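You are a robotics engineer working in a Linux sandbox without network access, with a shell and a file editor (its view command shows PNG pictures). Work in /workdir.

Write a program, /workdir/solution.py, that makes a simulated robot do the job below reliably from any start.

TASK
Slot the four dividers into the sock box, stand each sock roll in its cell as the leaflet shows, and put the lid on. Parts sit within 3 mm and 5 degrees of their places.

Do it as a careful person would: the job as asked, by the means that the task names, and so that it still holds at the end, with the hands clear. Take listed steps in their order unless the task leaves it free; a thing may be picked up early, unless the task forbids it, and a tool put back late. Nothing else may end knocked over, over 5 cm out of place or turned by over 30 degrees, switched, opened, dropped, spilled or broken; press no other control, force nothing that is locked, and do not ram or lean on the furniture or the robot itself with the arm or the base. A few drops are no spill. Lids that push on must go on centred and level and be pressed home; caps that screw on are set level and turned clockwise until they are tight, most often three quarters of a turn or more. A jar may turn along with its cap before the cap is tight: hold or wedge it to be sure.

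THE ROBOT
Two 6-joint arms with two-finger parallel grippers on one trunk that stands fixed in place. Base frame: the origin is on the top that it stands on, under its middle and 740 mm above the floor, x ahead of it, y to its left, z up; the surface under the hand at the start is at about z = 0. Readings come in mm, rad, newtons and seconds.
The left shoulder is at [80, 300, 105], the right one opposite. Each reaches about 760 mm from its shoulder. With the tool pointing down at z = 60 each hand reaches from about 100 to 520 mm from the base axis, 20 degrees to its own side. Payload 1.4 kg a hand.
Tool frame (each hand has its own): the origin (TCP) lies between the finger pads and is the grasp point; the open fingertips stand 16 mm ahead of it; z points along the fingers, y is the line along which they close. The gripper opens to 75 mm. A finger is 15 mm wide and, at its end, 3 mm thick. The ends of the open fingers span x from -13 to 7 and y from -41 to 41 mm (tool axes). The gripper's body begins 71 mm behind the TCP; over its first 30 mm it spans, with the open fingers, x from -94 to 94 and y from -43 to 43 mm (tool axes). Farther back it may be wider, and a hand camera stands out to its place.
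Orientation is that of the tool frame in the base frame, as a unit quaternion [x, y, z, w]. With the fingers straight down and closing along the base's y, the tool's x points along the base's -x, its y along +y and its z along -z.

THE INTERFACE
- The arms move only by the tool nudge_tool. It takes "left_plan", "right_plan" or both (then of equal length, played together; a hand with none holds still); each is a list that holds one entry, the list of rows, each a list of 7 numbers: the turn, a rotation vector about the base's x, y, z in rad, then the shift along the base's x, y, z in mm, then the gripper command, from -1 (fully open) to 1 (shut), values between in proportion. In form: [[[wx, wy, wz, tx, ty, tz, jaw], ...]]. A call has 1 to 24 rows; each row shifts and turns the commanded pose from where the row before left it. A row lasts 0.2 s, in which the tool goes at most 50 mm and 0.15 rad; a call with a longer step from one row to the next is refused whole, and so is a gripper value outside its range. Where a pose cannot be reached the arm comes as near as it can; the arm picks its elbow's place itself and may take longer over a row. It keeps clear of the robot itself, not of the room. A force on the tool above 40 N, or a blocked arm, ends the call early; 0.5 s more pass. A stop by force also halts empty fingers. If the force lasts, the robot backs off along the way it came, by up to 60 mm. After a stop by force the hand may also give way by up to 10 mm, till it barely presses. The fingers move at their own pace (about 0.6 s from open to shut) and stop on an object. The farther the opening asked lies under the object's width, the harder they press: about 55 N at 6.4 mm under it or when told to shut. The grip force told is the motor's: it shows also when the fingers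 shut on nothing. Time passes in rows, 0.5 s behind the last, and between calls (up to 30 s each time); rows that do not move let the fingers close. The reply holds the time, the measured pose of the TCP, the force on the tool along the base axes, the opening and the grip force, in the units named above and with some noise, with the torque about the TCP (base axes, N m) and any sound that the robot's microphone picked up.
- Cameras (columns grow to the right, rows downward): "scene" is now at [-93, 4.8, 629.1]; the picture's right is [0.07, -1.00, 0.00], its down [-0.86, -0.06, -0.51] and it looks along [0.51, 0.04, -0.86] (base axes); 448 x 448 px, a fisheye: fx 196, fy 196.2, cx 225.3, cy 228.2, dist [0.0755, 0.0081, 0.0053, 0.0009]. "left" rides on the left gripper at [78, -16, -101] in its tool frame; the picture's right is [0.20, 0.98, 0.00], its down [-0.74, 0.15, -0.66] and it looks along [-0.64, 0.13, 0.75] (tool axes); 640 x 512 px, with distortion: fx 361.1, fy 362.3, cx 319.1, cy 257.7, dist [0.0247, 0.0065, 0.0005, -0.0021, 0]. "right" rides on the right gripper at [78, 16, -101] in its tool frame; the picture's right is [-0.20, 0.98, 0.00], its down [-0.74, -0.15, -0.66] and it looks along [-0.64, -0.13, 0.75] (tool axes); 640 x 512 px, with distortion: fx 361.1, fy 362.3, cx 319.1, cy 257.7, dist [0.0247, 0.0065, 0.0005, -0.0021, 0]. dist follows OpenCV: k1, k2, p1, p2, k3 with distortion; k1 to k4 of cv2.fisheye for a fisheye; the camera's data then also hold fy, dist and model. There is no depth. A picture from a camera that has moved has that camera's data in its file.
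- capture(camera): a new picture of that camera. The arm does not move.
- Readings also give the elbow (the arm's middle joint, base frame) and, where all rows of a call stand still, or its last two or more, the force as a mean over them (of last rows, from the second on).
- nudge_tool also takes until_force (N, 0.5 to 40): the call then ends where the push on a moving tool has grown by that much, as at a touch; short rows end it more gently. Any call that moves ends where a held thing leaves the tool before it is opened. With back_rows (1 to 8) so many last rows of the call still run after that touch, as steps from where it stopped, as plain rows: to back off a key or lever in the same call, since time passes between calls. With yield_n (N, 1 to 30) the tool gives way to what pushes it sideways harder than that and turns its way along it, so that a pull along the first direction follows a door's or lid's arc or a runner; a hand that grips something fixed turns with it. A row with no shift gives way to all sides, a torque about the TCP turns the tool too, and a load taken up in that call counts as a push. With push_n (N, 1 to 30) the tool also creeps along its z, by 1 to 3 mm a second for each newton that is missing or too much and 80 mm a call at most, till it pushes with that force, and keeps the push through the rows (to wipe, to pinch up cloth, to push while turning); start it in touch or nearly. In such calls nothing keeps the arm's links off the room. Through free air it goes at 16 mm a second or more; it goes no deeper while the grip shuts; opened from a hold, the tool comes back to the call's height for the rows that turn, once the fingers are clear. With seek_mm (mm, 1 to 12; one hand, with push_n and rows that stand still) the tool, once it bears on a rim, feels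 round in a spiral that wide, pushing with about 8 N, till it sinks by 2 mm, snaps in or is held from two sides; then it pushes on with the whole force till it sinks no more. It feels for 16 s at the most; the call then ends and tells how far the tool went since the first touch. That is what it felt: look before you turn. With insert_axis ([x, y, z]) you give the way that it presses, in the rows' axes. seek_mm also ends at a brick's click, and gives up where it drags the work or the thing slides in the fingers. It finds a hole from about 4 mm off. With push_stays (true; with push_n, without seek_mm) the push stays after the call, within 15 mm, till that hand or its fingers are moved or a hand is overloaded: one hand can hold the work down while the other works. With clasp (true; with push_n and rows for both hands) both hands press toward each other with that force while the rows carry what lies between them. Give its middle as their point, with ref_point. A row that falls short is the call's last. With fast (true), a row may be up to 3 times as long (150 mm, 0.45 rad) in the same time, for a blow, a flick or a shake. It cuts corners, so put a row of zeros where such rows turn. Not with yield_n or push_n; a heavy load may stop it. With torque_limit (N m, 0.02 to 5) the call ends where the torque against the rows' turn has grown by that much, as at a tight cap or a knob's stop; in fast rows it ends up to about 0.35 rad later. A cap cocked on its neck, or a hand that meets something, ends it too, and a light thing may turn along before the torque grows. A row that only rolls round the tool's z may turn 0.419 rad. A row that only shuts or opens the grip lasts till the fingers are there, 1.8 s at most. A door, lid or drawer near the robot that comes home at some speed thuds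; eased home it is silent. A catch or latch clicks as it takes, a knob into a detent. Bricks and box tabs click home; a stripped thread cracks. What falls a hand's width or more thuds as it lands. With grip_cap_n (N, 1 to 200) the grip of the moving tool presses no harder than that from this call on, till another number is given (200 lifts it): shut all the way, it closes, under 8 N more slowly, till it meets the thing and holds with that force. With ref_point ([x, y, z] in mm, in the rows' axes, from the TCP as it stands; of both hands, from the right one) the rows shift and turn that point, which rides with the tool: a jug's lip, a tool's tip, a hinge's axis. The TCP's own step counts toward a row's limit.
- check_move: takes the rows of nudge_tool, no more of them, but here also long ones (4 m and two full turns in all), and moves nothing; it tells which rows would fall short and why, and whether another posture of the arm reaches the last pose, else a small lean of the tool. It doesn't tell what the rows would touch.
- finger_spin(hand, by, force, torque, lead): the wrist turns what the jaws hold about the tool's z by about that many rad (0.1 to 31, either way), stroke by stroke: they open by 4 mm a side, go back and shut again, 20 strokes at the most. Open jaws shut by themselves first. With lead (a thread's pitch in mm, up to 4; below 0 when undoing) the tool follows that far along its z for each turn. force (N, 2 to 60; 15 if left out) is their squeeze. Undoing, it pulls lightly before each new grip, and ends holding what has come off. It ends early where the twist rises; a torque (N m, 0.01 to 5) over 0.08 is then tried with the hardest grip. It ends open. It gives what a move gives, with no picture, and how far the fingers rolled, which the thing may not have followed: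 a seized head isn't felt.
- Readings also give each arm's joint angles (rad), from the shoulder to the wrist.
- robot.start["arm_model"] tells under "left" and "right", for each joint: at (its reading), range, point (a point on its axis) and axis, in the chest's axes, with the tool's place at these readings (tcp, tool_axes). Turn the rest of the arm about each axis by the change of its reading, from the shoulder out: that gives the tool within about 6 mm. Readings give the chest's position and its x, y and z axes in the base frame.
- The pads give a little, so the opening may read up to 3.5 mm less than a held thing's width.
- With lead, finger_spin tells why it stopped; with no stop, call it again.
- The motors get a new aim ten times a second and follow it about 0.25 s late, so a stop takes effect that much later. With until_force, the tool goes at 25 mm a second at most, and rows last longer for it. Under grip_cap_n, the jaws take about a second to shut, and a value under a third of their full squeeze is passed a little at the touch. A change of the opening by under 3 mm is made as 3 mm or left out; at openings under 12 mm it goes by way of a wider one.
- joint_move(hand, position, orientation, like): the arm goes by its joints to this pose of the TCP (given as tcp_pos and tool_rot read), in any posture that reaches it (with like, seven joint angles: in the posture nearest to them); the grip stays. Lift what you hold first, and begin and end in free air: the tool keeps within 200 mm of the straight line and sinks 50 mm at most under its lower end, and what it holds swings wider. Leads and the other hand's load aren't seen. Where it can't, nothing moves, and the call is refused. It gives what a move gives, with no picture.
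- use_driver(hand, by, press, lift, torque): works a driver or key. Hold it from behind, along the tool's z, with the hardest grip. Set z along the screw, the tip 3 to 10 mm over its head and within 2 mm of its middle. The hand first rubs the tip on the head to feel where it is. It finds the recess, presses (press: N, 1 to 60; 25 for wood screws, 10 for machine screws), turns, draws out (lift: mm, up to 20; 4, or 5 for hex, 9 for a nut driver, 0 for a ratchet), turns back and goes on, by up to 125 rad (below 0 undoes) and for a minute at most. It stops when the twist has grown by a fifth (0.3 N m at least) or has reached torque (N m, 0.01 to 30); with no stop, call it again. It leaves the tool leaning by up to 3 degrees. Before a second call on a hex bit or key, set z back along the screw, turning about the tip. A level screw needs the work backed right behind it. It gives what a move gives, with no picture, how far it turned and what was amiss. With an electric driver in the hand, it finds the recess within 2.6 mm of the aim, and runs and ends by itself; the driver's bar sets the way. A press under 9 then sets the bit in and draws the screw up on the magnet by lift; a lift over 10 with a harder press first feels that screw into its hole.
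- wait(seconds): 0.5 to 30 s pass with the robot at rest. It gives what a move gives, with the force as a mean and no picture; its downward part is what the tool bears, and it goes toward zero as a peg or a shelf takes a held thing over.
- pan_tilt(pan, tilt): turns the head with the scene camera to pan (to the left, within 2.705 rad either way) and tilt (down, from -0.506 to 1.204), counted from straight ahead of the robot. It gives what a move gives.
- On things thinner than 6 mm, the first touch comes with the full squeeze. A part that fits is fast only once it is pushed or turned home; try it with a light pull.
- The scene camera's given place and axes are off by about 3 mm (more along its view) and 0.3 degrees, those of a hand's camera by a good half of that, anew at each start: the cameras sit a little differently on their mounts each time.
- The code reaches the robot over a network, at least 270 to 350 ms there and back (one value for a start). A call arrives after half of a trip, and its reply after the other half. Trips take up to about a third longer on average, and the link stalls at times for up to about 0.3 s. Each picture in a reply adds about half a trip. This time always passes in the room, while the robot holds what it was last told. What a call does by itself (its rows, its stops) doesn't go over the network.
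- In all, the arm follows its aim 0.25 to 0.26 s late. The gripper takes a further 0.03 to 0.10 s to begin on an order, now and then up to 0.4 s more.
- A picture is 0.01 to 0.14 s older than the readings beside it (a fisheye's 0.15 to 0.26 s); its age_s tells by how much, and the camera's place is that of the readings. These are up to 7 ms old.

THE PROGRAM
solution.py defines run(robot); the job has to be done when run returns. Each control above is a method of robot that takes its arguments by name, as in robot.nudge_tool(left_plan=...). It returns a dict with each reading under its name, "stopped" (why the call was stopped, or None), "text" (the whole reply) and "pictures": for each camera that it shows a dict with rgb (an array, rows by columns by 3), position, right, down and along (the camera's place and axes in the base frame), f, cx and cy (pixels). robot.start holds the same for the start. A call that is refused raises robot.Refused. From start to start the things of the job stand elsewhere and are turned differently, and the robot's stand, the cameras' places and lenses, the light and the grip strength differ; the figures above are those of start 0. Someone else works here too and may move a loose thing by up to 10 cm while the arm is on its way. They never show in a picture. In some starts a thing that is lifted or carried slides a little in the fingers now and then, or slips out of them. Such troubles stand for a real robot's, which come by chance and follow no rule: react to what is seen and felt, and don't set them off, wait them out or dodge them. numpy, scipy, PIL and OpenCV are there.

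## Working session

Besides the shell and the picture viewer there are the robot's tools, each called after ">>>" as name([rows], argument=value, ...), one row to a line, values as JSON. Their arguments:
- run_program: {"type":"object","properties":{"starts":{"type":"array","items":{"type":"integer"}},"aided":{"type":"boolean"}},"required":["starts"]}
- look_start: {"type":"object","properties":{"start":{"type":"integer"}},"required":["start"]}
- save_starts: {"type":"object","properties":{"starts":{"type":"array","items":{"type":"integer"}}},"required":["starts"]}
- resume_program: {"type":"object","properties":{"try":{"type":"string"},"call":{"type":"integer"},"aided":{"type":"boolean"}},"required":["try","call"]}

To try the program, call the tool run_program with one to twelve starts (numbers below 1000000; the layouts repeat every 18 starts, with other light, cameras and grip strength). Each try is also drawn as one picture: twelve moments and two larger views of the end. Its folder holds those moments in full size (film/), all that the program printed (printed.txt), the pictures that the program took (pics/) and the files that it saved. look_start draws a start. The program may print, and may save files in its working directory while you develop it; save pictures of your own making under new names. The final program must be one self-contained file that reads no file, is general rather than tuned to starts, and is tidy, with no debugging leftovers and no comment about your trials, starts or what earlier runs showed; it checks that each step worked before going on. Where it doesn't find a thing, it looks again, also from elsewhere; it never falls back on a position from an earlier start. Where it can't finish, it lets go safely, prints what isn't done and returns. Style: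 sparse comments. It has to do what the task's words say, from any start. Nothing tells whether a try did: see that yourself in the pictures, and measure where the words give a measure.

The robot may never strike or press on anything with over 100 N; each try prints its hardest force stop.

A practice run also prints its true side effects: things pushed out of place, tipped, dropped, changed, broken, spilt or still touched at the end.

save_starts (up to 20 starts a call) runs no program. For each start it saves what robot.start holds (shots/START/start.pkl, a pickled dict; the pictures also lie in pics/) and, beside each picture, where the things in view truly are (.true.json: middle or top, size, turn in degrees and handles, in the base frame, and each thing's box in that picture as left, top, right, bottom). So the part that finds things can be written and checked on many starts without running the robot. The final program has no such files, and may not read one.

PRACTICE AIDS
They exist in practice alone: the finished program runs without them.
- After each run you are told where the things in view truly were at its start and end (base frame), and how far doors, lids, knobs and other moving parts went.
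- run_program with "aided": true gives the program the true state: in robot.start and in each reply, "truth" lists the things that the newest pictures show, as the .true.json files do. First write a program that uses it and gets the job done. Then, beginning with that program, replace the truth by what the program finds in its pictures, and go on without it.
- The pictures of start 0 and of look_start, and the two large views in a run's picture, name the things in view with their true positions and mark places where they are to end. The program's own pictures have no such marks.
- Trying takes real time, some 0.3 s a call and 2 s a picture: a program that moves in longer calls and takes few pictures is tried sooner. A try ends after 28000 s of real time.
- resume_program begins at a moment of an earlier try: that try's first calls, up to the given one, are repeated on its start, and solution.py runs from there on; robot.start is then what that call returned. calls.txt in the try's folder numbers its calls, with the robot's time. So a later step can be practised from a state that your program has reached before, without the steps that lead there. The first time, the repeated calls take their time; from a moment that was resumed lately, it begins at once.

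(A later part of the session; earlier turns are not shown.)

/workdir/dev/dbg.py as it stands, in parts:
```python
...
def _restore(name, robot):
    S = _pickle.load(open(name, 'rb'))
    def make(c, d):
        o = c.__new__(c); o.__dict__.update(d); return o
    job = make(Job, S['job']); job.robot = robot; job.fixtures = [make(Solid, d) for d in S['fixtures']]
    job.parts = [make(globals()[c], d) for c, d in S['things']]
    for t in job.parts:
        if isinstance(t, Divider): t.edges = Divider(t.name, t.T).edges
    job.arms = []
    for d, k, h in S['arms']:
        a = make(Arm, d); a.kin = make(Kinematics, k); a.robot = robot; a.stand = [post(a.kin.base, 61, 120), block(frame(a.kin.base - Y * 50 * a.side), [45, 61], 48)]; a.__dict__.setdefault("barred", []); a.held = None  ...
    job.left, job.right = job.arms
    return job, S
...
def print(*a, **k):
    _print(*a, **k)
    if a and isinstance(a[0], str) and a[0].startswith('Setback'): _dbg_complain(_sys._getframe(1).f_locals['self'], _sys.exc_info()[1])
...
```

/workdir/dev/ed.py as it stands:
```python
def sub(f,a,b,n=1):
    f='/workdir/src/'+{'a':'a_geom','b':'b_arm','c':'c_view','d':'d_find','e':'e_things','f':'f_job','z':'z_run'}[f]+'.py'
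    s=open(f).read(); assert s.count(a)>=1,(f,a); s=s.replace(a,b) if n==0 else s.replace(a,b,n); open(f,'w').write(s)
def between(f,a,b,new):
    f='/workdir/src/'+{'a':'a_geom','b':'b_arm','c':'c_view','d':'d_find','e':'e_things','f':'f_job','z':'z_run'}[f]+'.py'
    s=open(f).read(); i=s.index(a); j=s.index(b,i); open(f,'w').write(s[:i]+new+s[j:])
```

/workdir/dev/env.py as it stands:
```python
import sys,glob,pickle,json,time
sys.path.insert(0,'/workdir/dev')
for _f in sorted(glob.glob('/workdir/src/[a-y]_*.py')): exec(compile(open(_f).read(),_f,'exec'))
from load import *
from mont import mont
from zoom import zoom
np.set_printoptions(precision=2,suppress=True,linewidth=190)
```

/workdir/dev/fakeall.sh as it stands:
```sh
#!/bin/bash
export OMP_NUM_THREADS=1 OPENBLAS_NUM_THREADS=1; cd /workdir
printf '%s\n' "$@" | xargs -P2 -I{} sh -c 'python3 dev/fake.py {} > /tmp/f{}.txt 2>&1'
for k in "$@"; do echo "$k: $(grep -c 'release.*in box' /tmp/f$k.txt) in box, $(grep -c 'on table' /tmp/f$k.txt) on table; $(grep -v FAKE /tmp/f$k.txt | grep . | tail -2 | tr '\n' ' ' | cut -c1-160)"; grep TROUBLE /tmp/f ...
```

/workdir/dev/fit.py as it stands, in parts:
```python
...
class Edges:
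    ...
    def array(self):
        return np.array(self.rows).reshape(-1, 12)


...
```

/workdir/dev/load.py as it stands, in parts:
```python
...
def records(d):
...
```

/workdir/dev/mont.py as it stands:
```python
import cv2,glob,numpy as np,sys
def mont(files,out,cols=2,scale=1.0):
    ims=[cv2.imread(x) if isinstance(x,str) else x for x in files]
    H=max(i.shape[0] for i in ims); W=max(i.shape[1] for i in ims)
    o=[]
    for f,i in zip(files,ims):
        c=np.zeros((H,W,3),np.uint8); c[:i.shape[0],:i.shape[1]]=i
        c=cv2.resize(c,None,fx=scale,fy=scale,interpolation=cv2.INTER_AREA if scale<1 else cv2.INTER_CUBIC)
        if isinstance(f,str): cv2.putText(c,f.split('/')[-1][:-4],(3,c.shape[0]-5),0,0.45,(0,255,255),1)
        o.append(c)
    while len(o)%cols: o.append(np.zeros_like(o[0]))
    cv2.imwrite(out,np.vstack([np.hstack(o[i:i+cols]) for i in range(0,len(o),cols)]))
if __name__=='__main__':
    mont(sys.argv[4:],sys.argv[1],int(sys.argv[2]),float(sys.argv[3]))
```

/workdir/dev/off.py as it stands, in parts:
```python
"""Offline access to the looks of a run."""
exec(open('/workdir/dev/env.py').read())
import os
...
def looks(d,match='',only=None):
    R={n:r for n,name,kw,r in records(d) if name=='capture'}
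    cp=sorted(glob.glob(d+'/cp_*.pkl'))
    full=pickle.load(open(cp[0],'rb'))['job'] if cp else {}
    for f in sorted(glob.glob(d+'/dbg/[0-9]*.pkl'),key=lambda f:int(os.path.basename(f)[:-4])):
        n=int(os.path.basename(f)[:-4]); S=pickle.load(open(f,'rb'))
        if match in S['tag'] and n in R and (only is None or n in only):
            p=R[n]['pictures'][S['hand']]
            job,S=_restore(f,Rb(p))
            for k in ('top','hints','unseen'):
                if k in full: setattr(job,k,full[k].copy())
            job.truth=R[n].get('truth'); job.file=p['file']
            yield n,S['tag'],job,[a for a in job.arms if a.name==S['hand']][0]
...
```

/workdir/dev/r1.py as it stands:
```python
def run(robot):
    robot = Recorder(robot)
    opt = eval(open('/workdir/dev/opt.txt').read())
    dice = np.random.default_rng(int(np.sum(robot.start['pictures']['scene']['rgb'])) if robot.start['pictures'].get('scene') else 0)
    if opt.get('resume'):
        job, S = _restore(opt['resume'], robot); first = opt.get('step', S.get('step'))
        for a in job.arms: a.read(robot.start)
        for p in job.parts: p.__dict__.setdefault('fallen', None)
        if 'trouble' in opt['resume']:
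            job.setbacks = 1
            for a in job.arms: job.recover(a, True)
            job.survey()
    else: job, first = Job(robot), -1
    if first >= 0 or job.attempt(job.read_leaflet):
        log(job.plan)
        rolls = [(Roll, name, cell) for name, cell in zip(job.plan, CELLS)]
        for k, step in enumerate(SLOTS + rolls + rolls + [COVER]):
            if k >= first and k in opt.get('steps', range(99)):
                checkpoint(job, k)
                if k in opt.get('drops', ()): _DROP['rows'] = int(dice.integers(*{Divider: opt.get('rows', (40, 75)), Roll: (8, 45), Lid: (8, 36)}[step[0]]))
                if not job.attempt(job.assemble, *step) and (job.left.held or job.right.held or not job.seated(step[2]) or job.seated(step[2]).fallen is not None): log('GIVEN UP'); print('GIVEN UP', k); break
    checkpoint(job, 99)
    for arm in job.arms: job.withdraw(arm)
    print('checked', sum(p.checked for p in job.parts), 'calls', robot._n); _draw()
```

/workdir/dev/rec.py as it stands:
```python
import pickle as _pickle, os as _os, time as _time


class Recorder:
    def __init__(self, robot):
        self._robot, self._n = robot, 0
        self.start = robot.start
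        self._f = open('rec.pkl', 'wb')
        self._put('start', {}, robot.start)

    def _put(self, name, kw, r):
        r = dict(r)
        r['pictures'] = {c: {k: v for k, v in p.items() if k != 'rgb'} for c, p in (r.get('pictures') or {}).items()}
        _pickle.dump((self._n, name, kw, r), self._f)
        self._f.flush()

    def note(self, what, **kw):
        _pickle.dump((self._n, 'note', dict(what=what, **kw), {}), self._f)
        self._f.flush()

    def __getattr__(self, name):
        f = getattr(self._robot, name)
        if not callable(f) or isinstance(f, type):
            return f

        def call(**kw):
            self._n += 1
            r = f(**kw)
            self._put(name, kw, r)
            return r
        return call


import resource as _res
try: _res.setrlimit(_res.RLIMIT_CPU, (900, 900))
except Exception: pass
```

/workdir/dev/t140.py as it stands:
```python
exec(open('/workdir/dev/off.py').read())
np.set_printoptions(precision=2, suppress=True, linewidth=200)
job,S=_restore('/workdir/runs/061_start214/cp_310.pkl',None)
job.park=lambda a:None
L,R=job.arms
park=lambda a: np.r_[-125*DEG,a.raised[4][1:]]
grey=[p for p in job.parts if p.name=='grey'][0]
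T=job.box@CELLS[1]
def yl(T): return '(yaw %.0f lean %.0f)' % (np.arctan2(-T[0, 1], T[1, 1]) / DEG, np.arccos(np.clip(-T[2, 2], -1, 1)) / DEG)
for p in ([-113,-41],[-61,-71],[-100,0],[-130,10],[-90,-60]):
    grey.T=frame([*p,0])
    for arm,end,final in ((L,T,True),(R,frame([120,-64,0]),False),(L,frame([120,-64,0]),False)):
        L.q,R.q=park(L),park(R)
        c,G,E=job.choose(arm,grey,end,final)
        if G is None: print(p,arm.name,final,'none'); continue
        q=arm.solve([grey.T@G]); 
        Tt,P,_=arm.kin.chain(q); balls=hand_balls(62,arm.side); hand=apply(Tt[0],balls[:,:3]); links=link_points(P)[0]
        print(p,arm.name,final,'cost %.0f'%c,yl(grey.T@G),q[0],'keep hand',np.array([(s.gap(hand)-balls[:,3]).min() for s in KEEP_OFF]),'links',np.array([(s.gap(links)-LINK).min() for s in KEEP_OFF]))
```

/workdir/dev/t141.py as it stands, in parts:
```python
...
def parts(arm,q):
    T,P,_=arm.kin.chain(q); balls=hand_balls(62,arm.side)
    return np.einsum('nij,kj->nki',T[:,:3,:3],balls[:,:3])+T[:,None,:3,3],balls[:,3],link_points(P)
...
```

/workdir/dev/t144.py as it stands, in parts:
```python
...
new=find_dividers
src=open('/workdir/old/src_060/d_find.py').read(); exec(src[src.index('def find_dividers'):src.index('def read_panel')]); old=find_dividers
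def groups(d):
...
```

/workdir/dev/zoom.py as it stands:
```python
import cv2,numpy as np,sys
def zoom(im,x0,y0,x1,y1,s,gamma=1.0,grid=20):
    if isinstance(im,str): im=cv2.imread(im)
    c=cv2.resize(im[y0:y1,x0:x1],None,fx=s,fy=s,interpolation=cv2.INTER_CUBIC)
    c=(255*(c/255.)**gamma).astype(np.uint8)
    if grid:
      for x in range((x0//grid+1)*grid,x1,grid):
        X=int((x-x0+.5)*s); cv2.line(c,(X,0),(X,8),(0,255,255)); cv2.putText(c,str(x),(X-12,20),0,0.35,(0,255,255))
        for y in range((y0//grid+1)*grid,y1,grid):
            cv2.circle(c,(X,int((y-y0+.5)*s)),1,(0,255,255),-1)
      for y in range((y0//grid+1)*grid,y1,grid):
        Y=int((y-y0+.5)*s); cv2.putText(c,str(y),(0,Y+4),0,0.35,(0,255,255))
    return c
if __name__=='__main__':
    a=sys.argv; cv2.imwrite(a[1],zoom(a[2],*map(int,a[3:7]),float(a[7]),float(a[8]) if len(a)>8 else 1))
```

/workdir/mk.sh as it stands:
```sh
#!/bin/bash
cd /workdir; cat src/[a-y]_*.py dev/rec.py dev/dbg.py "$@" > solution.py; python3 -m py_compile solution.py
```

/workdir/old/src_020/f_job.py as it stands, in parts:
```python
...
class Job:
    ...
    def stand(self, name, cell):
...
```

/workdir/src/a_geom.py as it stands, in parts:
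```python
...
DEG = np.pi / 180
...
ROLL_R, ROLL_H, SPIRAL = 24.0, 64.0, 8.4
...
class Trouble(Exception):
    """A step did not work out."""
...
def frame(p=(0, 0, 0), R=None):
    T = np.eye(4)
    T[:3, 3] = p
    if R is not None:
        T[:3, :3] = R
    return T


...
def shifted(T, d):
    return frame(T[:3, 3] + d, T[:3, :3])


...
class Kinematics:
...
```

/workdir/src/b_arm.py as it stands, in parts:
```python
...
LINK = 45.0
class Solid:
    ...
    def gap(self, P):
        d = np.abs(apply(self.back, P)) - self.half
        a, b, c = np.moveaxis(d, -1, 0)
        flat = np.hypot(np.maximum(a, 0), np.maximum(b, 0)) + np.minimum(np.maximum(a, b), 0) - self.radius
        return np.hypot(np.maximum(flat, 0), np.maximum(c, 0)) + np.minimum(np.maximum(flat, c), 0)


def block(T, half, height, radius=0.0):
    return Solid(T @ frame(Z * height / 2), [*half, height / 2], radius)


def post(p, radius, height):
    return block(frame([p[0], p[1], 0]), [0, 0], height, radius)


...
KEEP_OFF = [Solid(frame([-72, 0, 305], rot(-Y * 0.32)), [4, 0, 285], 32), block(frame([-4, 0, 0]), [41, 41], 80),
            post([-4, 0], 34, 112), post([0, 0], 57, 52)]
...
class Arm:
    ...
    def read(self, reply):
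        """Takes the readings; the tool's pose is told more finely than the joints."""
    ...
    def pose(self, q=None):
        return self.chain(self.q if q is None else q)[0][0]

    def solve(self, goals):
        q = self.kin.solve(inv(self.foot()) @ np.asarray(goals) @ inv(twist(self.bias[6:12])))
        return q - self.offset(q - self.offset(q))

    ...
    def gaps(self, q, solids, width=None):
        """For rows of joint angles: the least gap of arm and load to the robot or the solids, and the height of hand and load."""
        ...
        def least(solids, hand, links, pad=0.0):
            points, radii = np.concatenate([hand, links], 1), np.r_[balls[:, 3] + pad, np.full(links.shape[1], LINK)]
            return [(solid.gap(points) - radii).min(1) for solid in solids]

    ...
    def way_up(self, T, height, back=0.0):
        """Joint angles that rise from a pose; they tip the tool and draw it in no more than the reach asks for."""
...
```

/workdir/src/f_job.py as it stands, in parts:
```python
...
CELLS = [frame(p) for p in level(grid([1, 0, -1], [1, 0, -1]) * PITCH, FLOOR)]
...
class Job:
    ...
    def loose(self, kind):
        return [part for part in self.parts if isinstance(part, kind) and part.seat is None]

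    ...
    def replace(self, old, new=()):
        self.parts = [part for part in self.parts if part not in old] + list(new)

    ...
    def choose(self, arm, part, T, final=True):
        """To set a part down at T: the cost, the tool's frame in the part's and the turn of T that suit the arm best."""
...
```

```bash
cd /workdir; cat > /tmp/e3.py <<'EOF'
import sys
sys.path.insert(0,'/workdir/dev')
from ed import sub
sub('b', """def link_points(P):
""", """def stand(base):
    \"\"\"An arm's foot and its plate.\"\"\"
    return [post(base, 61, 120), block(frame(base - Y * 50 * np.sign(base[1])), [45, 61], 48)]


def link_points(P):
""")
sub('b', """        self.stand = [post(self.kin.base, 61, 120), block(frame(self.kin.base - Y * 50 * self.side), [45, 61], 48)]
""", """        self.stand, self.far_stand = stand(self.kin.base), stand(self.kin.base * [1, -1, 1])
""")
sub('b', "least(self.stand, hand, links[:, :0])", "least(self.stand + self.far_stand, hand, links[:, :0])")
sub('b', "- 0.15) for at in self.barred]", "- 0.15) for at in self.barred if np.linalg.norm(self.q - at) > 0.3]")
sub('f', """                                  + 3 * np.abs(q[good, 4:]).sum(1), np.inf)
""", """                                  + 3 * np.abs(q[good, 4:]).sum(1), np.inf)
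            cost[good] += sum(40 * np.exp(-2 * np.linalg.norm(q[good] - at, axis=1)) for at in arm.barred)
""")
EOF
python3 /tmp/e3.py
sed -i 's/a.stand = \[post(a.kin.base, 61, 120), block(frame(a.kin.base - Y \* 50 \* a.side), \[45, 61\], 48)\];/a.stand, a.far_stand = stand(a.kin.base), stand(a.kin.base * [1, -1, 1]);/; s/'"'fix', 'stand')"'/'"'fix', 'stand', 'far_stand')"'/' dev/dbg.py; grep -c far_stand dev/dbg.py
python3 - <<'EOF'
p='/workdir/dev/r1.py'; s=open(p).read()
s=s.replace("        if 'trouble' in opt['resume']:\n","        if opt.get('sync'):\n            for a in job.arms: a.aim, a.sent, a.adrift = a.q, a.kin.pose(a.q), True\n        if 'trouble' in opt['resume'] or opt.get('sync'):\n")
open(p,'w').write(s)
EOF
python3 dev/t140.py
cat > dev/t145.py <<'EOF'
exec(open('/workdir/dev/off.py').read())
def yl(T): return '(yaw %.0f lean %.0f)' % (np.arctan2(-T[0, 1], T[1, 1]) / DEG, np.arccos(np.clip(-T[2, 2], -1, 1)) / DEG)
job,S=_restore('/workdir/runs/061_start214/cp_603.pkl',None); job.park=lambda a:None
L,R=job.arms; park=lambda a: np.r_[-125*DEG,a.raised[4][1:]]
y=[p for p in job.parts if p.name=='yellow'][0]; L.q,R.q=park(L),park(R)
for arm,end,final in ((L,job.box@CELLS[7],True),(R,frame([140,0,0]),False),(L,frame([140,0,0]),False)):
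    c,G,E=job.choose(arm,y,end,final); print(y.T[:3,3],arm.name,c,G is not None and yl(y.T@G))
EOF
python3 dev/t145.py
```

```text
2
[-113, -41] left True cost 67 (yaw -30 lean 40) [2.25 0.49 1.51 1.25 2.29 1.79] keep hand [ 7.2  43.36 46.47 34.31] links [  7.25 115.36 101.49 128.45]
[-113, -41] right False cost 26 (yaw 165 lean 5) [ 2.27  0.36  1.68  1.16  1.62 -0.61] keep hand [23.37 49.58 52.7  38.26] links [  8.4  113.8  102.88 127.2 ]
[-113, -41] left False cost 44 (yaw -45 lean 50) [2.32 0.38 1.75 0.96 2.47 1.54] keep hand [13.79 38.2  44.46 29.83] links [ 30.04 111.8  101.15 122.97]
[-61, -71] left True none
[-61, -71] right False cost 20 (yaw -165 lean 0) [ 2.21  0.03  2.07  1.03  1.57 -1.19] keep hand [10.28 15.05 28.24 13.15] links [ 10.27  83.02  75.03 108.98]
[-61, -71] left False none
[-100, 0] left True cost 75 (yaw -30 lean 40) [2.3  0.35 1.72 1.22 2.28 1.85] keep hand [ 5.24 29.96 41.21 22.09] links [ 18.85 105.05  91.93 121.2 ]
[-100, 0] right False cost 53 (yaw 45 lean 50) [2.37 0.27 1.91 0.97 2.44 1.6 ] keep hand [14.4  25.61 34.74 15.63] links [ 48.39  98.34  94.39 115.47]
[-100, 0] left False cost 45 (yaw -45 lean 50) [2.38 0.26 1.91 0.98 2.48 1.63] keep hand [15.14 24.98 33.71 14.64] links [ 50.54 101.78  97.39 119.6 ]
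[-130, 10] left True cost 40 (yaw -105 lean 35) [ 2.22 -0.06  2.23  0.39  1.81  0.36] keep hand [11.51 23.87 31.53 32.34] links [ 10.77  86.5   74.69 110.41]
[-130, 10] right False cost 33 (yaw -135 lean 5) [ 2.28  0.34  1.72  1.07  1.66 -1.65] keep hand [ 6.29 49.86 48.71 42.59] links [ 13.   116.11 105.64 129.24]
[-130, 10] left False cost 33 (yaw -105 lean 35) [ 2.22 -0.06  2.23  0.39  1.81  0.36] keep hand [11.51 23.87 31.53 32.34] links [ 10.77  86.5   74.69 110.41]
[-90, -60] left True none
[-90, -60] right False cost 19 (yaw 180 lean 5) [ 2.28  0.22  1.88  1.1   1.64 -0.86] keep hand [22.47 34.63 45.82 27.01] links [ 15.89  99.33  93.07 119.65]
[-90, -60] left False cost 58 (yaw -30 lean 55) [2.27 0.57 1.5  1.29 2.54 1.89] keep hand [12.67 21.23 39.33 20.14] links [ 14.16 107.16  97.31 117.47]
[ 22.53 170.74   0.  ] left 80.35356647943496 (yaw -75 lean 20)
[ 22.53 170.74   0.  ] right 28.31929022804793 (yaw 60 lean 10)
[ 22.53 170.74   0.  ] left 50.391468404704526 (yaw -90 lean 5)
```

```bash
cd /workdir; echo "dict(resume='/workdir/runs/061_start214/cp_310.pkl', sync=True, steps=[5, 11])" > dev/opt.txt; ./mk.sh dev/r1.py; echo ok
```

```text
ok
```

>>> resume_program(try="060_start214", call=285, aided=true)

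```text
start 214: the program ran to its end; ended at 1046 s after 135 calls; force stops 0; side effects: none; picture: runs/063_start214/film.png
truly, at the start (base frame, mm): long divider middle [532.0, 444.0, 32.0], turned -135.0 degrees; short divider middle [484.0, 492.0, 32.0], turned -135.0 degrees; long divider middle [613.0, 428.0, 24.0], turned -119.0 degrees; short divider middle [508.0, 468.0, 32.0], turned -135.0 degrees; black sock roll middle [108.0, 87.0, 32.0], turned -92.0 degrees; grey sock roll middle [-61.0, -71.0, 32.0], turned -18.0 degrees; white sock roll middle [288.0, -30.0, 32.0], turned 155.0 degrees; blue sock roll middle [364.0, -90.0, 32.0], turned -143.0 degrees; green sock roll middle [221.0, -79.0, 32.0], turned 65.0 degrees; teal sock roll middle [201.0, -198.0, 32.0], turned 18.0 degrees; red sock roll middle [565.0, 136.0, 32.0], turned -159.0 degrees; yellow sock roll middle [20.0, 169.0, 32.0], turned 74.0 degrees; pink sock roll middle [123.0, -160.0, 32.0], turned 179.0 degrees; sock box lid middle [783.0, 250.0, 18.0], turned -20.0 degrees; leaflet middle [498.0, -181.0, 133.0], turned -134.0 degrees; sock box middle [357.0, 180.0, 40.0], turned -135.0 degrees
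truly, at the end (base frame, mm): long divider middle [383.0, 153.0, 30.0], turned -135.0 degrees; short divider middle [326.0, 149.0, 30.0], turned 135.0 degrees; long divider middle [331.0, 206.0, 30.0], turned -135.0 degrees; short divider middle [388.0, 210.0, 30.0], turned 135.0 degrees; black sock roll middle [472.0, 190.0, 38.0], turned -2.0 degrees; grey sock roll middle [-111.0, -39.0, 32.0], turned -21.0 degrees; white sock roll middle [288.0, -30.0, 32.0], turned 155.0 degrees; blue sock roll middle [364.0, -90.0, 32.0], turned -143.0 degrees; green sock roll middle [221.0, -79.0, 32.0], turned 65.0 degrees; teal sock roll middle [201.0, -198.0, 32.0], turned 18.0 degrees; red sock roll middle [565.0, 136.0, 32.0], turned -159.0 degrees; yellow sock roll middle [20.0, 169.0, 32.0], turned 74.0 degrees; pink sock roll middle [123.0, -160.0, 32.0], turned 179.0 degrees; sock box lid middle [783.0, 250.0, 18.0], turned -20.0 degrees
Setback: the grey roll is not where it was
Setback: right arm stopped: out of reach
Setback: right arm stopped: out of reach
Setback: right arm stopped: out of reach
Setback: left arm stopped: out of reach
Setback: left arm stopped: out of reach
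Setback: left arm stopped: out of reach
Setback: left arm stopped: out of reach
GIVEN UP 5
checked 5 calls 135
```

```bash
cd /workdir; grep -v "choose left grey roll \[ *[0-9]" runs/063_start214/log.txt | awk '!/choose/ || !seen[$2 $5 $6]++' | cut -c1-210 | head -70; cat > dev/t146.py <<'EOF'
__name__='x'
exec(open('/workdir/dev/t141.py').read())
np.set_printoptions(precision=0)
for n,name,kw,r in records(sys.argv[1]):
    t=r.get('text','')
    if 'out of reach' in t:
        h='left' if 'left_plan' in kw else 'right'; q=np.array(r[h+'_joint angles'])[Kinematics.JOINTS]
        hand,rad,links=parts(A[h],q[None])
        print(n,[l for l in t.split('\n') if 'out of reach' in l][0][:230],len(kw[h+'_plan'][0]),'rows\n   q',q.round(2).tolist(),r[h+'_tcp_pos'],'hand',np.array([(s.gap(hand[0])-rad).min() for s in KEEP_OFF]),'links',KEEP_OFF[0].gap(links[0])[:8]-LINK)
EOF
python3 dev/t146.py runs/063_start214 | tail -n +2
```

```text
SEARCH  right [ 2.3  0.3  1.6  1.3  1.7 -0.8] [-2.2  0.2  1.3  0.9  1.6  0. ] vias 3 cpu 8.5
['black', 'grey', 'white', 'blue', 'green', 'teal', 'red', 'yellow', 'pink']
CHECKPOINT call 9 step 5 cpu 11
     choose left grey roll [-58.7 -69.6   0. ] none
     choose right grey roll [-58.7 -69.6   0. ] cost 24 [ 1.9  0.5 54. ] (yaw -165 lean 0) (yaw 75 lean 0) t 0.2
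 12 right take:1346/relay:1461/calibrate:1280 box ok hits 272 share 0.87 strain  8.1 moved [ 11.4 -19.4  -2. ] tcp [256.6  16.7 204.3] w 75.0 rolls 8
 14 right take:1346/relay:1461/calibrate:1280 box ok hits 288 share 0.94 strain  2.9 moved [0.1 1.3 3.1] tcp [333.5  -0.  200.9] w 75.0 rolls 8
 16 right take:1346/relay:1461/calibrate:1280 box ok hits 297 share 0.89 strain  1.8 moved [ 0.7 -0.3 -1.4] tcp [196.5  95.1 185.3] w 75.0 rolls 8
SEARCH take:1346/relay:1462/take:1351 right [1.4 0.5 1.  1.4 2.  1.2] [ 2.3  0.   1.8  1.2  1.6 -1.1] vias 4 cpu 4.6
 19 right take:1346/relay:1462/take:1352 box -- hits   0 share 0.00 strain  0.0 moved [-0.5  0.1  0.1] tcp [-72.  -72.5 112.8] w 75.0 rolls 7
TROUBLE 19 Trouble('the grey roll is not where it was') attempt:1847/assemble:1807/take:1346/relay:1462/take:1352/locate:1334
SEARCH  right [ 2.3  0.   1.8  1.2  1.6 -1.1] [-2.2  0.2  1.3  0.9  1.6  0. ] vias 4 cpu 11.0
 30 left  find_rolls:1649                box ok hits 136 share 0.99 strain  0.6 moved [-0.2  0.1  0.1] tcp [246.5  62.7 193.6] w 75.0 rolls 7
 32 left  find_rolls:1649                box ok hits  31 share 0.97 strain  0.9 moved [-0.4 -1.3  0.2] tcp [537.4 156.  153. ] w 75.0 rolls 7
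 34 left  find_rolls:1649                box ok hits 233 share 1.00 strain  0.5 moved [ 0.4  0.4 -0.2] tcp [149.  152.3 170.3] w 75.0 rolls 7
 36 left  find_rolls:1649                box ok hits 111 share 1.00 strain  0.6 moved [ 0.1 -0.2  0.6] tcp [458.4 138.3 165.4] w 75.0 rolls 7
 38 left  find_rolls:1649                box ok hits  71 share 0.99 strain  0.2 moved [-0.3  0.3 -0.3] tcp [ 47.7 192.2 147.9] w 75.0 rolls 8
     choose left grey roll [-110.5  -41.     0. ] cost 83 [-4.1  2.4 51.5] (yaw -30 lean 40) (yaw -45 lean 40) t 0.5
     choose right grey roll [-110.5  -41.     0. ] cost 23 [ 1.1 -0.3 54.3] (yaw 165 lean 10) (yaw 30 lean 10) t 0.3
SEARCH take:1346/relay:1462/take:1351 right [-2.2  0.2  1.3  0.9  1.6 -0. ] [ 2.3  0.3  1.5  1.3  1.6 -0.6] vias 3 cpu 10.4
 44 right take:1346/relay:1462/take:1352 box -- hits   0 share 0.00 strain  0.0 moved [-0.  0.  0.] tcp [-122.7  -37.8  113.2] w 75.0 rolls 8
     glide 47 take:1346/relay:1462/take:1355/grasp:1368 z 84.0 left [ 0.  -0.1  0.1 -0.1  0.4 -0.6] F [-0.5 -1.6  1.8]
     settle take:1346/relay:1462/take:1355/grasp:1368 calls 0 from [ 0.  -0.1  0.1 -0.1  0.4 -0.6] to [ 0.  -0.1  0.1 -0.1  0.4 -0.6] F [-0.5 -1.6  1.8]
     settle take:1346/relay:1462/take:1355/grasp:1368 calls 1 from [-0.1  0.1  0.1  0.4 -1.3 -0. ] to [-0.   0.1 -0.2 -0.5  0.  -0.5] F [ 2.4 -4.9 -1.5]
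TROUBLE 52 Trouble('right arm stopped: out of reach') attempt:1847/assemble:1807/take:1346/relay:1462/carry:1430/lift:1408/rise:431/follow:377/send:354
TROUBLE 55 Trouble('right arm stopped: out of reach') attempt:1845/recover:1833/lift:1408/rise:431/follow:377/send:354
     glide 60 recover:1836/carry:1435 z 71.2 left [ -0.    0.2  -0.6   0.    0.9 -11.1] F [ 0.2  0.4 -2.3]
     glide 61 recover:1836/carry:1435 z 68.7 left [ -0.2   0.1  -0.4  -0.5   0.7 -11.6] F [ 0.6  0.  -3.2]
     glide 62 recover:1836/carry:1435 z 66.2 left [ -0.1   0.2  -0.3  -0.5   0.6 -10.6] F [ 0.6 -1.1 -3.2]
     glide 63 recover:1836/carry:1435 z 63.7 left [-0.2  0.1 -0.2 -1.   0.3 -9.7] F [ 1.2 -3.7 -1.8]
     glide 64 recover:1836/carry:1435 z 61.2 left [-0.3  0.3 -0.2 -1.   0.1 -7.7] F [-4.1  3.3  6.1]
     glide 65 recover:1836/carry:1435 z 58.7 left [-0.2  0.1 -0.  -0.8 -0.1 -5.9] F [ 2.5 -2.  10.3]
     glide 66 recover:1836/carry:1435 z 56.2 left [-0.2  0.1 -0.  -1.1 -0.3 -3.8] F [ 0.1 -1.  17.3]
     glide 67 recover:1836/carry:1435 z 53.7 left [-0.1 -0.1 -0.  -1.9 -0.8 -2.3] F [-2.2  1.4 22.1]
     glide 68 recover:1836/carry:1435 z 51.2 left [ 0.  -0.3 -0.  -2.9 -1.5 -0.5] F [-0.8  0.3 24.4]
     glide 69 recover:1836/carry:1435 z 48.7 left [ 0.2 -0.4 -0.  -3.3 -1.5  0.6] F [-2.1 -0.5 27.9]
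     sink recover:1836/carry:1435 left -4.4 F [-2.1 -0.5 27.9]
     settle recover:1836/carry:1436 calls 8 from [ 0.2 -0.4 -0.  -3.3 -1.5 -1.5] to [ 0.1 -0.7  0.2 -3.1 -1.2 -0.4] F [-1.8  1.4 24.5]
SEARCH  right [ 2.3  0.3  1.5  1.2  1.6 -0.6] [-2.2  0.2  1.3  0.9  1.6  0. ] vias 4 cpu 7.1
     choose left grey roll [-114.3  -35.6   -3.3] cost 64 [-4.1  2.4 51.5] (yaw -30 lean 41) (yaw -45 lean 40) t 0.4
     choose right grey roll [-114.3  -35.6   -3.3] cost 39 [-3.  -3.  52.3] (yaw 45 lean 30) (yaw 75 lean 30) t 0.3
SEARCH take:1346/relay:1462/take:1351 right [-2.2  0.2  1.3  0.9  1.6  0. ] [2.2 0.  1.9 0.8 1.7 0.4] vias 4 cpu 6.4
TROUBLE 88 Trouble('right arm stopped: out of reach') attempt:1847/assemble:1807/take:1346/relay:1462/take:1351/hover:1340/travel:1155/travel:457/follow:377/send:354
SEARCH  right [ 2.2 -0.4  1.9  0.9  1.4  0.3] [-2.2  0.2  1.3  0.9  1.6  0. ] vias 3 cpu 1.4
SEARCH take:1346/relay:1462/take:1351 left [-2.2  0.2  1.3  0.9  1.6  0. ] [2.4 0.4 1.6 1.3 2.5 1.7] vias 3 cpu 21.1
 99 left  take:1346/relay:1462/take:1352 box ok hits  71 share 0.67 strain  2.1 moved [-0.5 -0.   0.8] tcp [-136.3  -13.8  107.6] w 75.0 rolls 8
     choose left grey roll [-102.7  -40.4    0. ] cost 67 [-4.3  2.5 51.1] (yaw -30 lean 45) (yaw -90 lean 45) t 0.3
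101 left  take:1346/relay:1462/take:1352 box ok hits  88 share 0.57 strain  0.7 moved [-0.1 -0.3 -0.8] tcp [-126.7  -21.2  110.3] w 75.0 rolls 8
     glide 104 take:1346/relay:1462/take:1355/grasp:1368 z 81.1 left [ 0.  -0.1  0.2 -1.1  0.9 -0.3] F [ 2.9  2.2 -0.3]
     settle take:1346/relay:1462/take:1355/grasp:1368 calls 0 from [ 0.  -0.1  0.2 -1.1  0.9 -0.3] to [ 0.  -0.1  0.2 -1.1  0.9 -0.3] F [ 2.9  2.2 -0.3]
     settle take:1346/relay:1462/take:1355/grasp:1368 calls 5 from [-0.3 -0.2  0.6  0.4  1.9  0.2] to [-0.4 -0.1 -0.1 -0.5  0.3 -0.3] F [-7.6 -4.7  0.1]
TROUBLE 113 Trouble('left arm stopped: out of reach') attempt:1847/assemble:1807/take:1346/relay:1462/carry:1430/lift:1408/rise:431/follow:377/send:354
TROUBLE 115 Trouble('left arm stopped: out of reach') attempt:1845/recover:1833/lift:1408/rise:431/follow:377/send:354
TROUBLE 117 Trouble('left arm stopped: out of reach') attempt:1845/recover:1833/lift:1408/rise:431/follow:377/send:354
TROUBLE 119 Trouble('left arm stopped: out of reach') attempt:1845/recover:1833/lift:1408/rise:431/follow:377/send:354
GIVEN UP
CHECKPOINT call 119 step 99 cpu 113
     glide 122 withdraw:1858 z 81.3 left [-0.1 -0.   0.1  0.1  0.3  0. ] F [-3.3 -2.2  0.4]
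     glide 123 withdraw:1858 z 77.3 left [-0.1 -0.   0.4  1.9  0.2  1.8] F [-0.4 -1.5  2. ]
     glide 124 withdraw:1858 z 75.4 left [-0.2  0.   0.4  1.9  0.6  1.5] F [ 5.3  5.1 -0.6]
     glide 125 withdraw:1858 z 73.3 left [-0.1  0.   0.1  1.3 -0.4  1.7] F [-0.4  0.4  2.3]
     glide 126 withdraw:1858 z 70.9 left [-0.2 -0.   0.1  1.3 -0.4  1. ] F [-2.5 -2.7  1.3]
     glide 127 withdraw:1858 z 68.0 left [-0.4 -0.1  0.7  0.6  1.1  1.4] F [ 6.1  4.2 -0.8]
     glide 128 withdraw:1858 z 65.0 left [-0.2 -0.   0.5  1.5  0.   2.1] F [ 4.2  3.8 -0.9]
     glide 129 withdraw:1858 z 63.0 left [-0.1  0.   0.2  1.2 -0.3  1.7] F [ 5.7  4.5 -0.8]
     glide 130 withdraw:1858 z 60.6 left [-0.1  0.   0.2  1.8 -0.1  2.1] F [2.3 1.9 0.8]
     glide 131 withdraw:1858 z 58.8 left [-0.2 -0.   0.4  2.6  0.5  1.9] F [0.2 0.4 2.7]
     sink withdraw:1858 left -23.3 F [0.2 0.4 2.7]
52 right hand out of reach, approached as far as the arm can: row 6 (row 6: the arm would meet the robot's body; short by 3.0 mm and 0.0 rad) 9 rows
   q [2.28, 0.34, 1.38, 1.33, 1.57, -0.59] [-146.2, -24.9, 134.6] hand [ 15.  95.  93. 101.] links [ 35.  44.  -1.   1.  29.  67. 109. 153.]
55 right hand out of reach, approached as far as the arm can: row 1 (row 1: the arm would meet the robot's body; short by 4.0 mm and 0.0 rad) 9 rows
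   q [2.28, 0.34, 1.38, 1.34, 1.57, -0.59] [-145.6, -25.8, 135.7] hand [ 16.  95.  93. 101.] links [ 35.  43.  -2.   1.  29.  67. 109. 153.]
88 right hand out of reach, approached as far as the arm can: row 19 (row 19: the arm would meet the robot's body; short by 12.0 mm and 0.017 rad) 24 rows
   q [2.17, -0.44, 1.94, 0.91, 1.4, 0.33] [-130.0, -97.1, 218.2] hand [  6. 134. 127. 160.] links [ 45.  39. 117. 162. 207. 251. 296. 341.]
113 left hand out of reach, approached as far as the arm can: row 3 (row 3: the arm would meet the robot's body; short by 11.0 mm and 0.017 rad) 9 rows
   q [2.27, 0.44, 1.48, 1.36, 2.37, 1.84] [-107.1, -36.5, 95.7] hand [-6. 35. 43. 39.] links [ 30.  70.  27.   7.  15.  45.  84. 128.]
115 left hand out of reach, approached as far as the arm can: row 1 (row 1: the arm would meet the robot's body; short by 12.0 mm and 0.0 rad) 9 rows
   q [2.27, 0.44, 1.48, 1.36, 2.37, 1.84] [-106.9, -36.3, 96.1] hand [-7. 34. 42. 39.] links [ 30.  69.  27.   7.  15.  45.  84. 128.]
117 left hand out of reach, approached as far as the arm can: row 1 (row 1: the arm would meet the robot's body; short by 12.0 mm and 0.0 rad) 9 rows
   q [2.27, 0.44, 1.48, 1.36, 2.37, 1.84] [-107.1, -36.3, 96.3] hand [-7. 35. 42. 40.] links [ 30.  69.  26.   7.  15.  45.  84. 128.]
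119 left hand out of reach, approached as far as the arm can: row 1 (row 1: the arm would meet the robot's body; short by 12.0 mm and 0.0 rad) 9 rows
   q [2.27, 0.44, 1.48, 1.36, 2.37, 1.84] [-107.2, -36.4, 96.5] hand [-7. 35. 42. 40.] links [ 30.  69.  26.   7.  15.  45.  84. 128.]
121 left hand out of reach, approached as far as the arm can: row 1 (row 1: the arm would meet the robot's body; short by 12.0 mm and 0.0 rad) 9 rows
   q [2.27, 0.44, 1.48, 1.36, 2.37, 1.84] [-107.2, -36.4, 96.7] hand [-7. 35. 42. 40.] links [ 30.  69.  26.   7.  15.  45.  84. 128.]
134 left hand out of reach, approached as far as the arm can: row 2 (row 2: the arm would meet the robot's body; short by 5.0 mm and 0.0 rad) 9 rows
   q [2.28, 0.44, 1.52, 1.32, 2.38, 1.84] [-107.1, -36.3, 88.5] hand [-4. 34. 42. 34.] links [ 32.  71.  28.   9.  17.  46.  85. 129.]
```

```bash
cd /workdir; cat > /tmp/e4.py <<'EOF'
import sys
sys.path.insert(0,'/workdir/dev')
from ed import sub
sub('b', """            if self.kin.margin(q).min() > 0.02:
                return q
        raise Trouble(f'{self.name} arm cannot reach')
""", """            if self.kin.margin(q).min() > 0.02:
                return self.veer(q, np.maximum(np.linspace(0, height, 7) + min(T[2, 3] - ROLL_H - 21, 0), 0))
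        raise Trouble(f'{self.name} arm cannot reach')

    def veer(self, q, rise):
        \"\"\"Swings rising joint angles away from the mast, where it overhangs them.\"\"\"
        swings = np.arange(-4, 5)
        ways = [q + np.outer(rise * swing / 2000, np.eye(6)[0]) for swing in swings]
        return ways[np.argmax([np.minimum(self.gaps(way, [])[:, 0], 12).sum() for way in ways] - np.abs(swings))]
""")
sub('f', """        q = arm.solve(poses)
        margin = np.minimum(arm.kin.margin(q), arm.kin.margin(arm.solve([shifted(T, Z * lift) for T in poses])))
""", """        q, up = arm.solve(poses), arm.solve([shifted(T, Z * lift) for T in poses])
        margin = np.minimum(arm.kin.margin(q), arm.kin.margin(up))
""")
sub('f', """            gap = (arm.gaps(q[good], solids, width) - [0, 5]).min(1)
""", """            overhead = arm.gaps((q + (up - q) * 30 / lift)[good], [], width)[:, 0] + 3
            gap = np.minimum((arm.gaps(q[good], solids, width) - [0, 5]).min(1), overhead)
""")
EOF
python3 /tmp/e4.py; python3 dev/t140.py; cat > dev/t147.py <<'EOF'
# old against new planner on stored checkpoints
import sys,glob,pickle,time
def env(src):
    G={'__name__':'x'}; code=open('/workdir/dev/off.py').read().replace("exec(open('/workdir/dev/env.py').read())",open('/workdir/dev/env.py').read().replace('/workdir/src/',src))
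    exec(code,G); G.setdefault('stand',lambda b:[G['post'](b,61,120),G['block'](G['frame'](b-G['Y']*50*G['np'].sign(b[1])),[45,61],48)]); return G
import numpy as np
E=[env('/workdir/old/src_060/'),env('/workdir/src/')]
for d in sys.argv[1:]:
    same=n=0; t=[0,0]; veer=[]
    for f in sorted(glob.glob(d+'/cp_*.pkl')):
        res=[]
        for k,G in enumerate(E):
            job,S=G['_restore'](f,None); job.park=lambda a:None; st=S['step']
            if not (st<13 or st==22): break
            for a in job.arms: a.q=np.r_[-125*np.pi/180,a.raised[4][1:]]
            kind,name,place=(G['SLOTS']+2*[(G['Roll'],*r) for r in zip(job.plan,G['CELLS'])]+[G['COVER']])[st]
            P=[p for p in job.loose(kind) if p.name==name]
            if not P: break
            t0=time.process_time(); p=P[0]; arm=job.left; c,g,e=job.choose(arm,p,job.box@place)
            if c>58 and kind is G['Roll']: arm=job.right; c,g,e=job.choose(arm,p,G['frame']([150,0,0]),False)
            t[k]+=time.process_time()-t0
            res.append((str(p),p.T[:2,3].round(),arm.name,round(c),g))
            if k and g is not None:
                arm.opening=p.opening; w=arm.way_up(p.T@g,95); v=arm.veer; arm.veer=lambda q,r:q; w0=arm.way_up(p.T@g,95)
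                if np.abs(w-w0).max()>1e-6: veer.append((str(p),p.T[:2,3].round().tolist(),arm.name,round(np.linalg.norm((arm.pose(w[-1])-arm.pose(w0[-1]))[:3,3])),round(arm.gaps(w0,[])[:,0].min()),round(arm.gaps(w,[])[:,0].min())))
        if len(res)==2:
            n+=1
            if res[0][2:4]==res[1][2:4]: same+=1
            else: print('   ',res[0][:4],'->',res[1][2:4])
    print(d,same,'of',n,'cpu %.1f %.1f'%tuple(t),veer,flush=True)
EOF
sed -i 's/round(c),g))/round(min(c,999)),g))/' dev/t147.py; export OMP_NUM_THREADS=1; ls -d runs/061* runs/049* | xargs -P2 -n7 python3 dev/t147.py 2>&1 | cut -c1-250
```

```text
[-113, -41] left True cost 112 (yaw -30 lean 45) [2.29 0.51 1.47 1.32 2.37 1.86] keep hand [11.51 44.01 52.5  35.6 ] links [ 15.77 124.9  111.32 137.11]
[-113, -41] right False cost 28 (yaw 165 lean 10) [ 2.29  0.43  1.61  1.24  1.67 -0.59] keep hand [22.99 48.9  56.64 37.61] links [ 16.38 119.08 109.7  130.29]
[-113, -41] left False cost 48 (yaw -45 lean 55) [2.36 0.4  1.76 0.96 2.56 1.59] keep hand [21.09 38.26 48.4  30.16] links [ 41.77 113.33 105.43 123.27]
[-61, -71] left True none
[-61, -71] right False cost 21 (yaw -165 lean 5) [ 2.26  0.07  2.05  1.05  1.65 -1.14] keep hand [17.01 14.3  32.15 12.55] links [ 17.98  86.06  81.12 110.91]
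[-61, -71] left False none
[-100, 0] left True cost 96 (yaw -30 lean 40) [2.3  0.35 1.72 1.22 2.28 1.85] keep hand [ 5.24 29.96 41.21 22.09] links [ 18.85 105.05  91.93 121.2 ]
[-100, 0] right False cost 56 (yaw 45 lean 50) [2.37 0.27 1.91 0.97 2.44 1.6 ] keep hand [14.4  25.61 34.74 15.63] links [ 48.39  98.34  94.39 115.47]
[-100, 0] left False cost 47 (yaw -45 lean 50) [2.38 0.26 1.91 0.98 2.48 1.63] keep hand [15.14 24.98 33.71 14.64] links [ 50.54 101.78  97.39 119.6 ]
[-130, 10] left True cost 49 (yaw -45 lean 35) [2.34 0.27 1.8  1.05 2.21 1.58] keep hand [14.8  51.16 56.84 46.99] links [ 35.57 116.75 107.08 133.68]
[-130, 10] right False cost 35 (yaw -120 lean 10) [ 2.31  0.26  1.84  0.97  1.74 -1.89] keep hand [20.04 44.41 49.05 38.7 ] links [ 26.07 108.46 102.03 124.22]
[-130, 10] left False cost 38 (yaw -45 lean 40) [2.39 0.29 1.8  1.06 2.3  1.63] keep hand [23.9  53.03 62.15 46.63] links [ 47.33 120.19 113.66 136.81]
[-90, -60] left True none
[-90, -60] right False cost 22 (yaw 180 lean 5) [ 2.28  0.22  1.88  1.1   1.64 -0.86] keep hand [22.47 34.63 45.82 27.01] links [ 15.89  99.33  93.07 119.65]
[-90, -60] left False cost 72 (yaw -30 lean 55) [2.27 0.57 1.5  1.29 2.54 1.89] keep hand [12.67 21.23 39.33 20.14] links [ 14.16 107.16  97.31 117.47]
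runs/049_start155 12 of 12 cpu 4.4 4.9 []
runs/049_start147 12 of 12 cpu 4.6 5.1 []
runs/049_start156 12 of 12 cpu 4.9 5.4 []
runs/049_start148 12 of 12 cpu 4.7 5.2 []
runs/049_start157 12 of 12 cpu 4.5 5.0 []
runs/049_start150 12 of 12 cpu 4.6 5.0 []
runs/049_start158 12 of 12 cpu 4.4 4.9 []
runs/049_start151 12 of 12 cpu 3.9 4.4 []
runs/049_start152 12 of 12 cpu 4.4 4.9 []
runs/049_start159 12 of 12 cpu 5.1 5.6 []
runs/049_start153 12 of 12 cpu 4.5 5.0 []
    ('grey roll', array([-59., -70.]), 'right', 22) -> ('right', 26)
    ('yellow roll', array([ 23., 171.]), 'right', 24) -> ('right', 28)
runs/061_start214 9 of 11 cpu 4.5 5.1 [('grey roll', [-59.0, -70.0], 'right', 33, -4, 8)]
runs/049_start154 12 of 12 cpu 4.6 5.2 []
```

```bash
cd /workdir; ./mk.sh dev/r1.py; cat dev/opt.txt
```

```text
dict(resume='/workdir/runs/061_start214/cp_310.pkl', sync=True, steps=[5, 11])
```

>>> resume_program(try="060_start214", call=285, aided=true)

```text
start 214: the program ran to its end; ended at 1118 s after 172 calls; force stops 0; side effects: none; picture: runs/064_start214/film.png
truly, at the start (base frame, mm): long divider middle [532.0, 444.0, 32.0], turned -135.0 degrees; short divider middle [484.0, 492.0, 32.0], turned -135.0 degrees; long divider middle [613.0, 428.0, 24.0], turned -119.0 degrees; short divider middle [508.0, 468.0, 32.0], turned -135.0 degrees; black sock roll middle [108.0, 87.0, 32.0], turned -92.0 degrees; grey sock roll middle [-61.0, -71.0, 32.0], turned -18.0 degrees; white sock roll middle [288.0, -30.0, 32.0], turned 155.0 degrees; blue sock roll middle [364.0, -90.0, 32.0], turned -143.0 degrees; green sock roll middle [221.0, -79.0, 32.0], turned 65.0 degrees; teal sock roll middle [201.0, -198.0, 32.0], turned 18.0 degrees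; red sock roll middle [565.0, 136.0, 32.0], turned -159.0 degrees; yellow sock roll middle [20.0, 169.0, 32.0], turned 74.0 degrees; pink sock roll middle [123.0, -160.0, 32.0], turned 179.0 degrees; sock box lid middle [783.0, 250.0, 18.0], turned -20.0 degrees; leaflet middle [498.0, -181.0, 133.0], turned -134.0 degrees; sock box middle [357.0, 180.0, 40.0], turned -135.0 degrees
truly, at the end (base frame, mm): long divider middle [383.0, 154.0, 30.0], turned -135.0 degrees; short divider middle [326.0, 149.0, 30.0], turned 135.0 degrees; long divider middle [331.0, 206.0, 30.0], turned -135.0 degrees; short divider middle [388.0, 210.0, 30.0], turned 135.0 degrees; black sock roll middle [472.0, 190.0, 38.0], turned -2.0 degrees; grey sock roll middle [408.0, 128.0, 38.0], turned -78.0 degrees; white sock roll middle [288.0, -30.0, 32.0], turned 155.0 degrees; blue sock roll middle [364.0, -90.0, 32.0], turned -143.0 degrees; green sock roll middle [221.0, -79.0, 32.0], turned 65.0 degrees; teal sock roll middle [201.0, -198.0, 32.0], turned 18.0 degrees; red sock roll middle [565.0, 136.0, 32.0], turned -159.0 degrees; yellow sock roll middle [304.0, 232.0, 38.0], turned 133.0 degrees; pink sock roll middle [123.0, -160.0, 32.0], turned 179.0 degrees; sock box lid middle [783.0, 250.0, 18.0], turned -20.0 degrees
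Setback: the grey roll is not where it was
checked 7 calls 172
```

```bash
cd /workdir; echo '{}' > dev/opt.txt; ./mk.sh dev/r1.py; dev/fakeall.sh 7 3; cat src/[a-z]_*.py > solution.py; python3 -m py_compile solution.py; cp solution.py old/solution_065.py; rm -rf old/src_065; cp -r src old/src_065; awk 'length>140' solution.py | wc -l; grep -n "wait\|pan_tilt" runs/060_start206/calls.txt | head -20; ls runs/060_start206/pics/*.png | xargs -n1 basename | head -50 | tr '\n' ' '
```

```text
7: 14 in box, 1 on table; checked 14 calls 514 done 7 time 894 cpu 42 
3: 15 in box, 2 on table; checked 14 calls 598 done 3 time 1073 cpu 51 
0
5:5 17.6 s pan_tilt
81:81 179.4 s wait
82:82 181.2 s wait
85:85 190.7 s pan_tilt
677:677 1330.6 s wait
679:679 1335.0 s wait
683:683 1344.5 s pan_tilt
742:742 1459.0 s wait
745:745 1469.1 s wait
000_left.png 000_right.png 000_scene.png 008_scene.png 012_left.png 015_left.png 018_left.png 021_left.png 025_left.png 027_left.png 030_left.png 032_left.png 035_left.png 049_left.png 052_left.png 067_left.png 069_left.png 079_left.png 103_left.png 111_scene.png 114_left.png 117_left.png 119_left.png 137_left.png 139_left.png 148_left.png 175_left.png 177_left.png 190_left.png 193_left.png 201_left.png 228_left.png 230_left.png 232_left.png 244_left.png 246_left.png 255_left.png 274_left.png 277_left.png 288_left.png 290_left.png 292_left.png 295_left.png 303_left.png 322_left.png 324_left.png 326_left.png 329_left.png 331_left.png 333_left.png xargs: basename: terminated by signal 13
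```

```bash
cd /workdir; D=runs/060_start206/pics; ls $D/*.png | xargs -n1 basename | tail -18 | tr '\n' ' '; python3 dev/mont.py /tmp/m.png 3 0.62 $D/069_left.png $D/103_left.png $D/114_left.png $D/117_left.png $(ls $D/*_left.png | tail -9 | head -5)
```

```text
702_left.png 704_left.png 706_left.png 708_left.png 710_left.png 712_left.png 714_left.png 716_left.png 719_left.png 721_left.png 723_left.png 744_scene.png 746_left.png 748_left.png 765_left.png 767_left.png 769_left.png 802_left.png 
```

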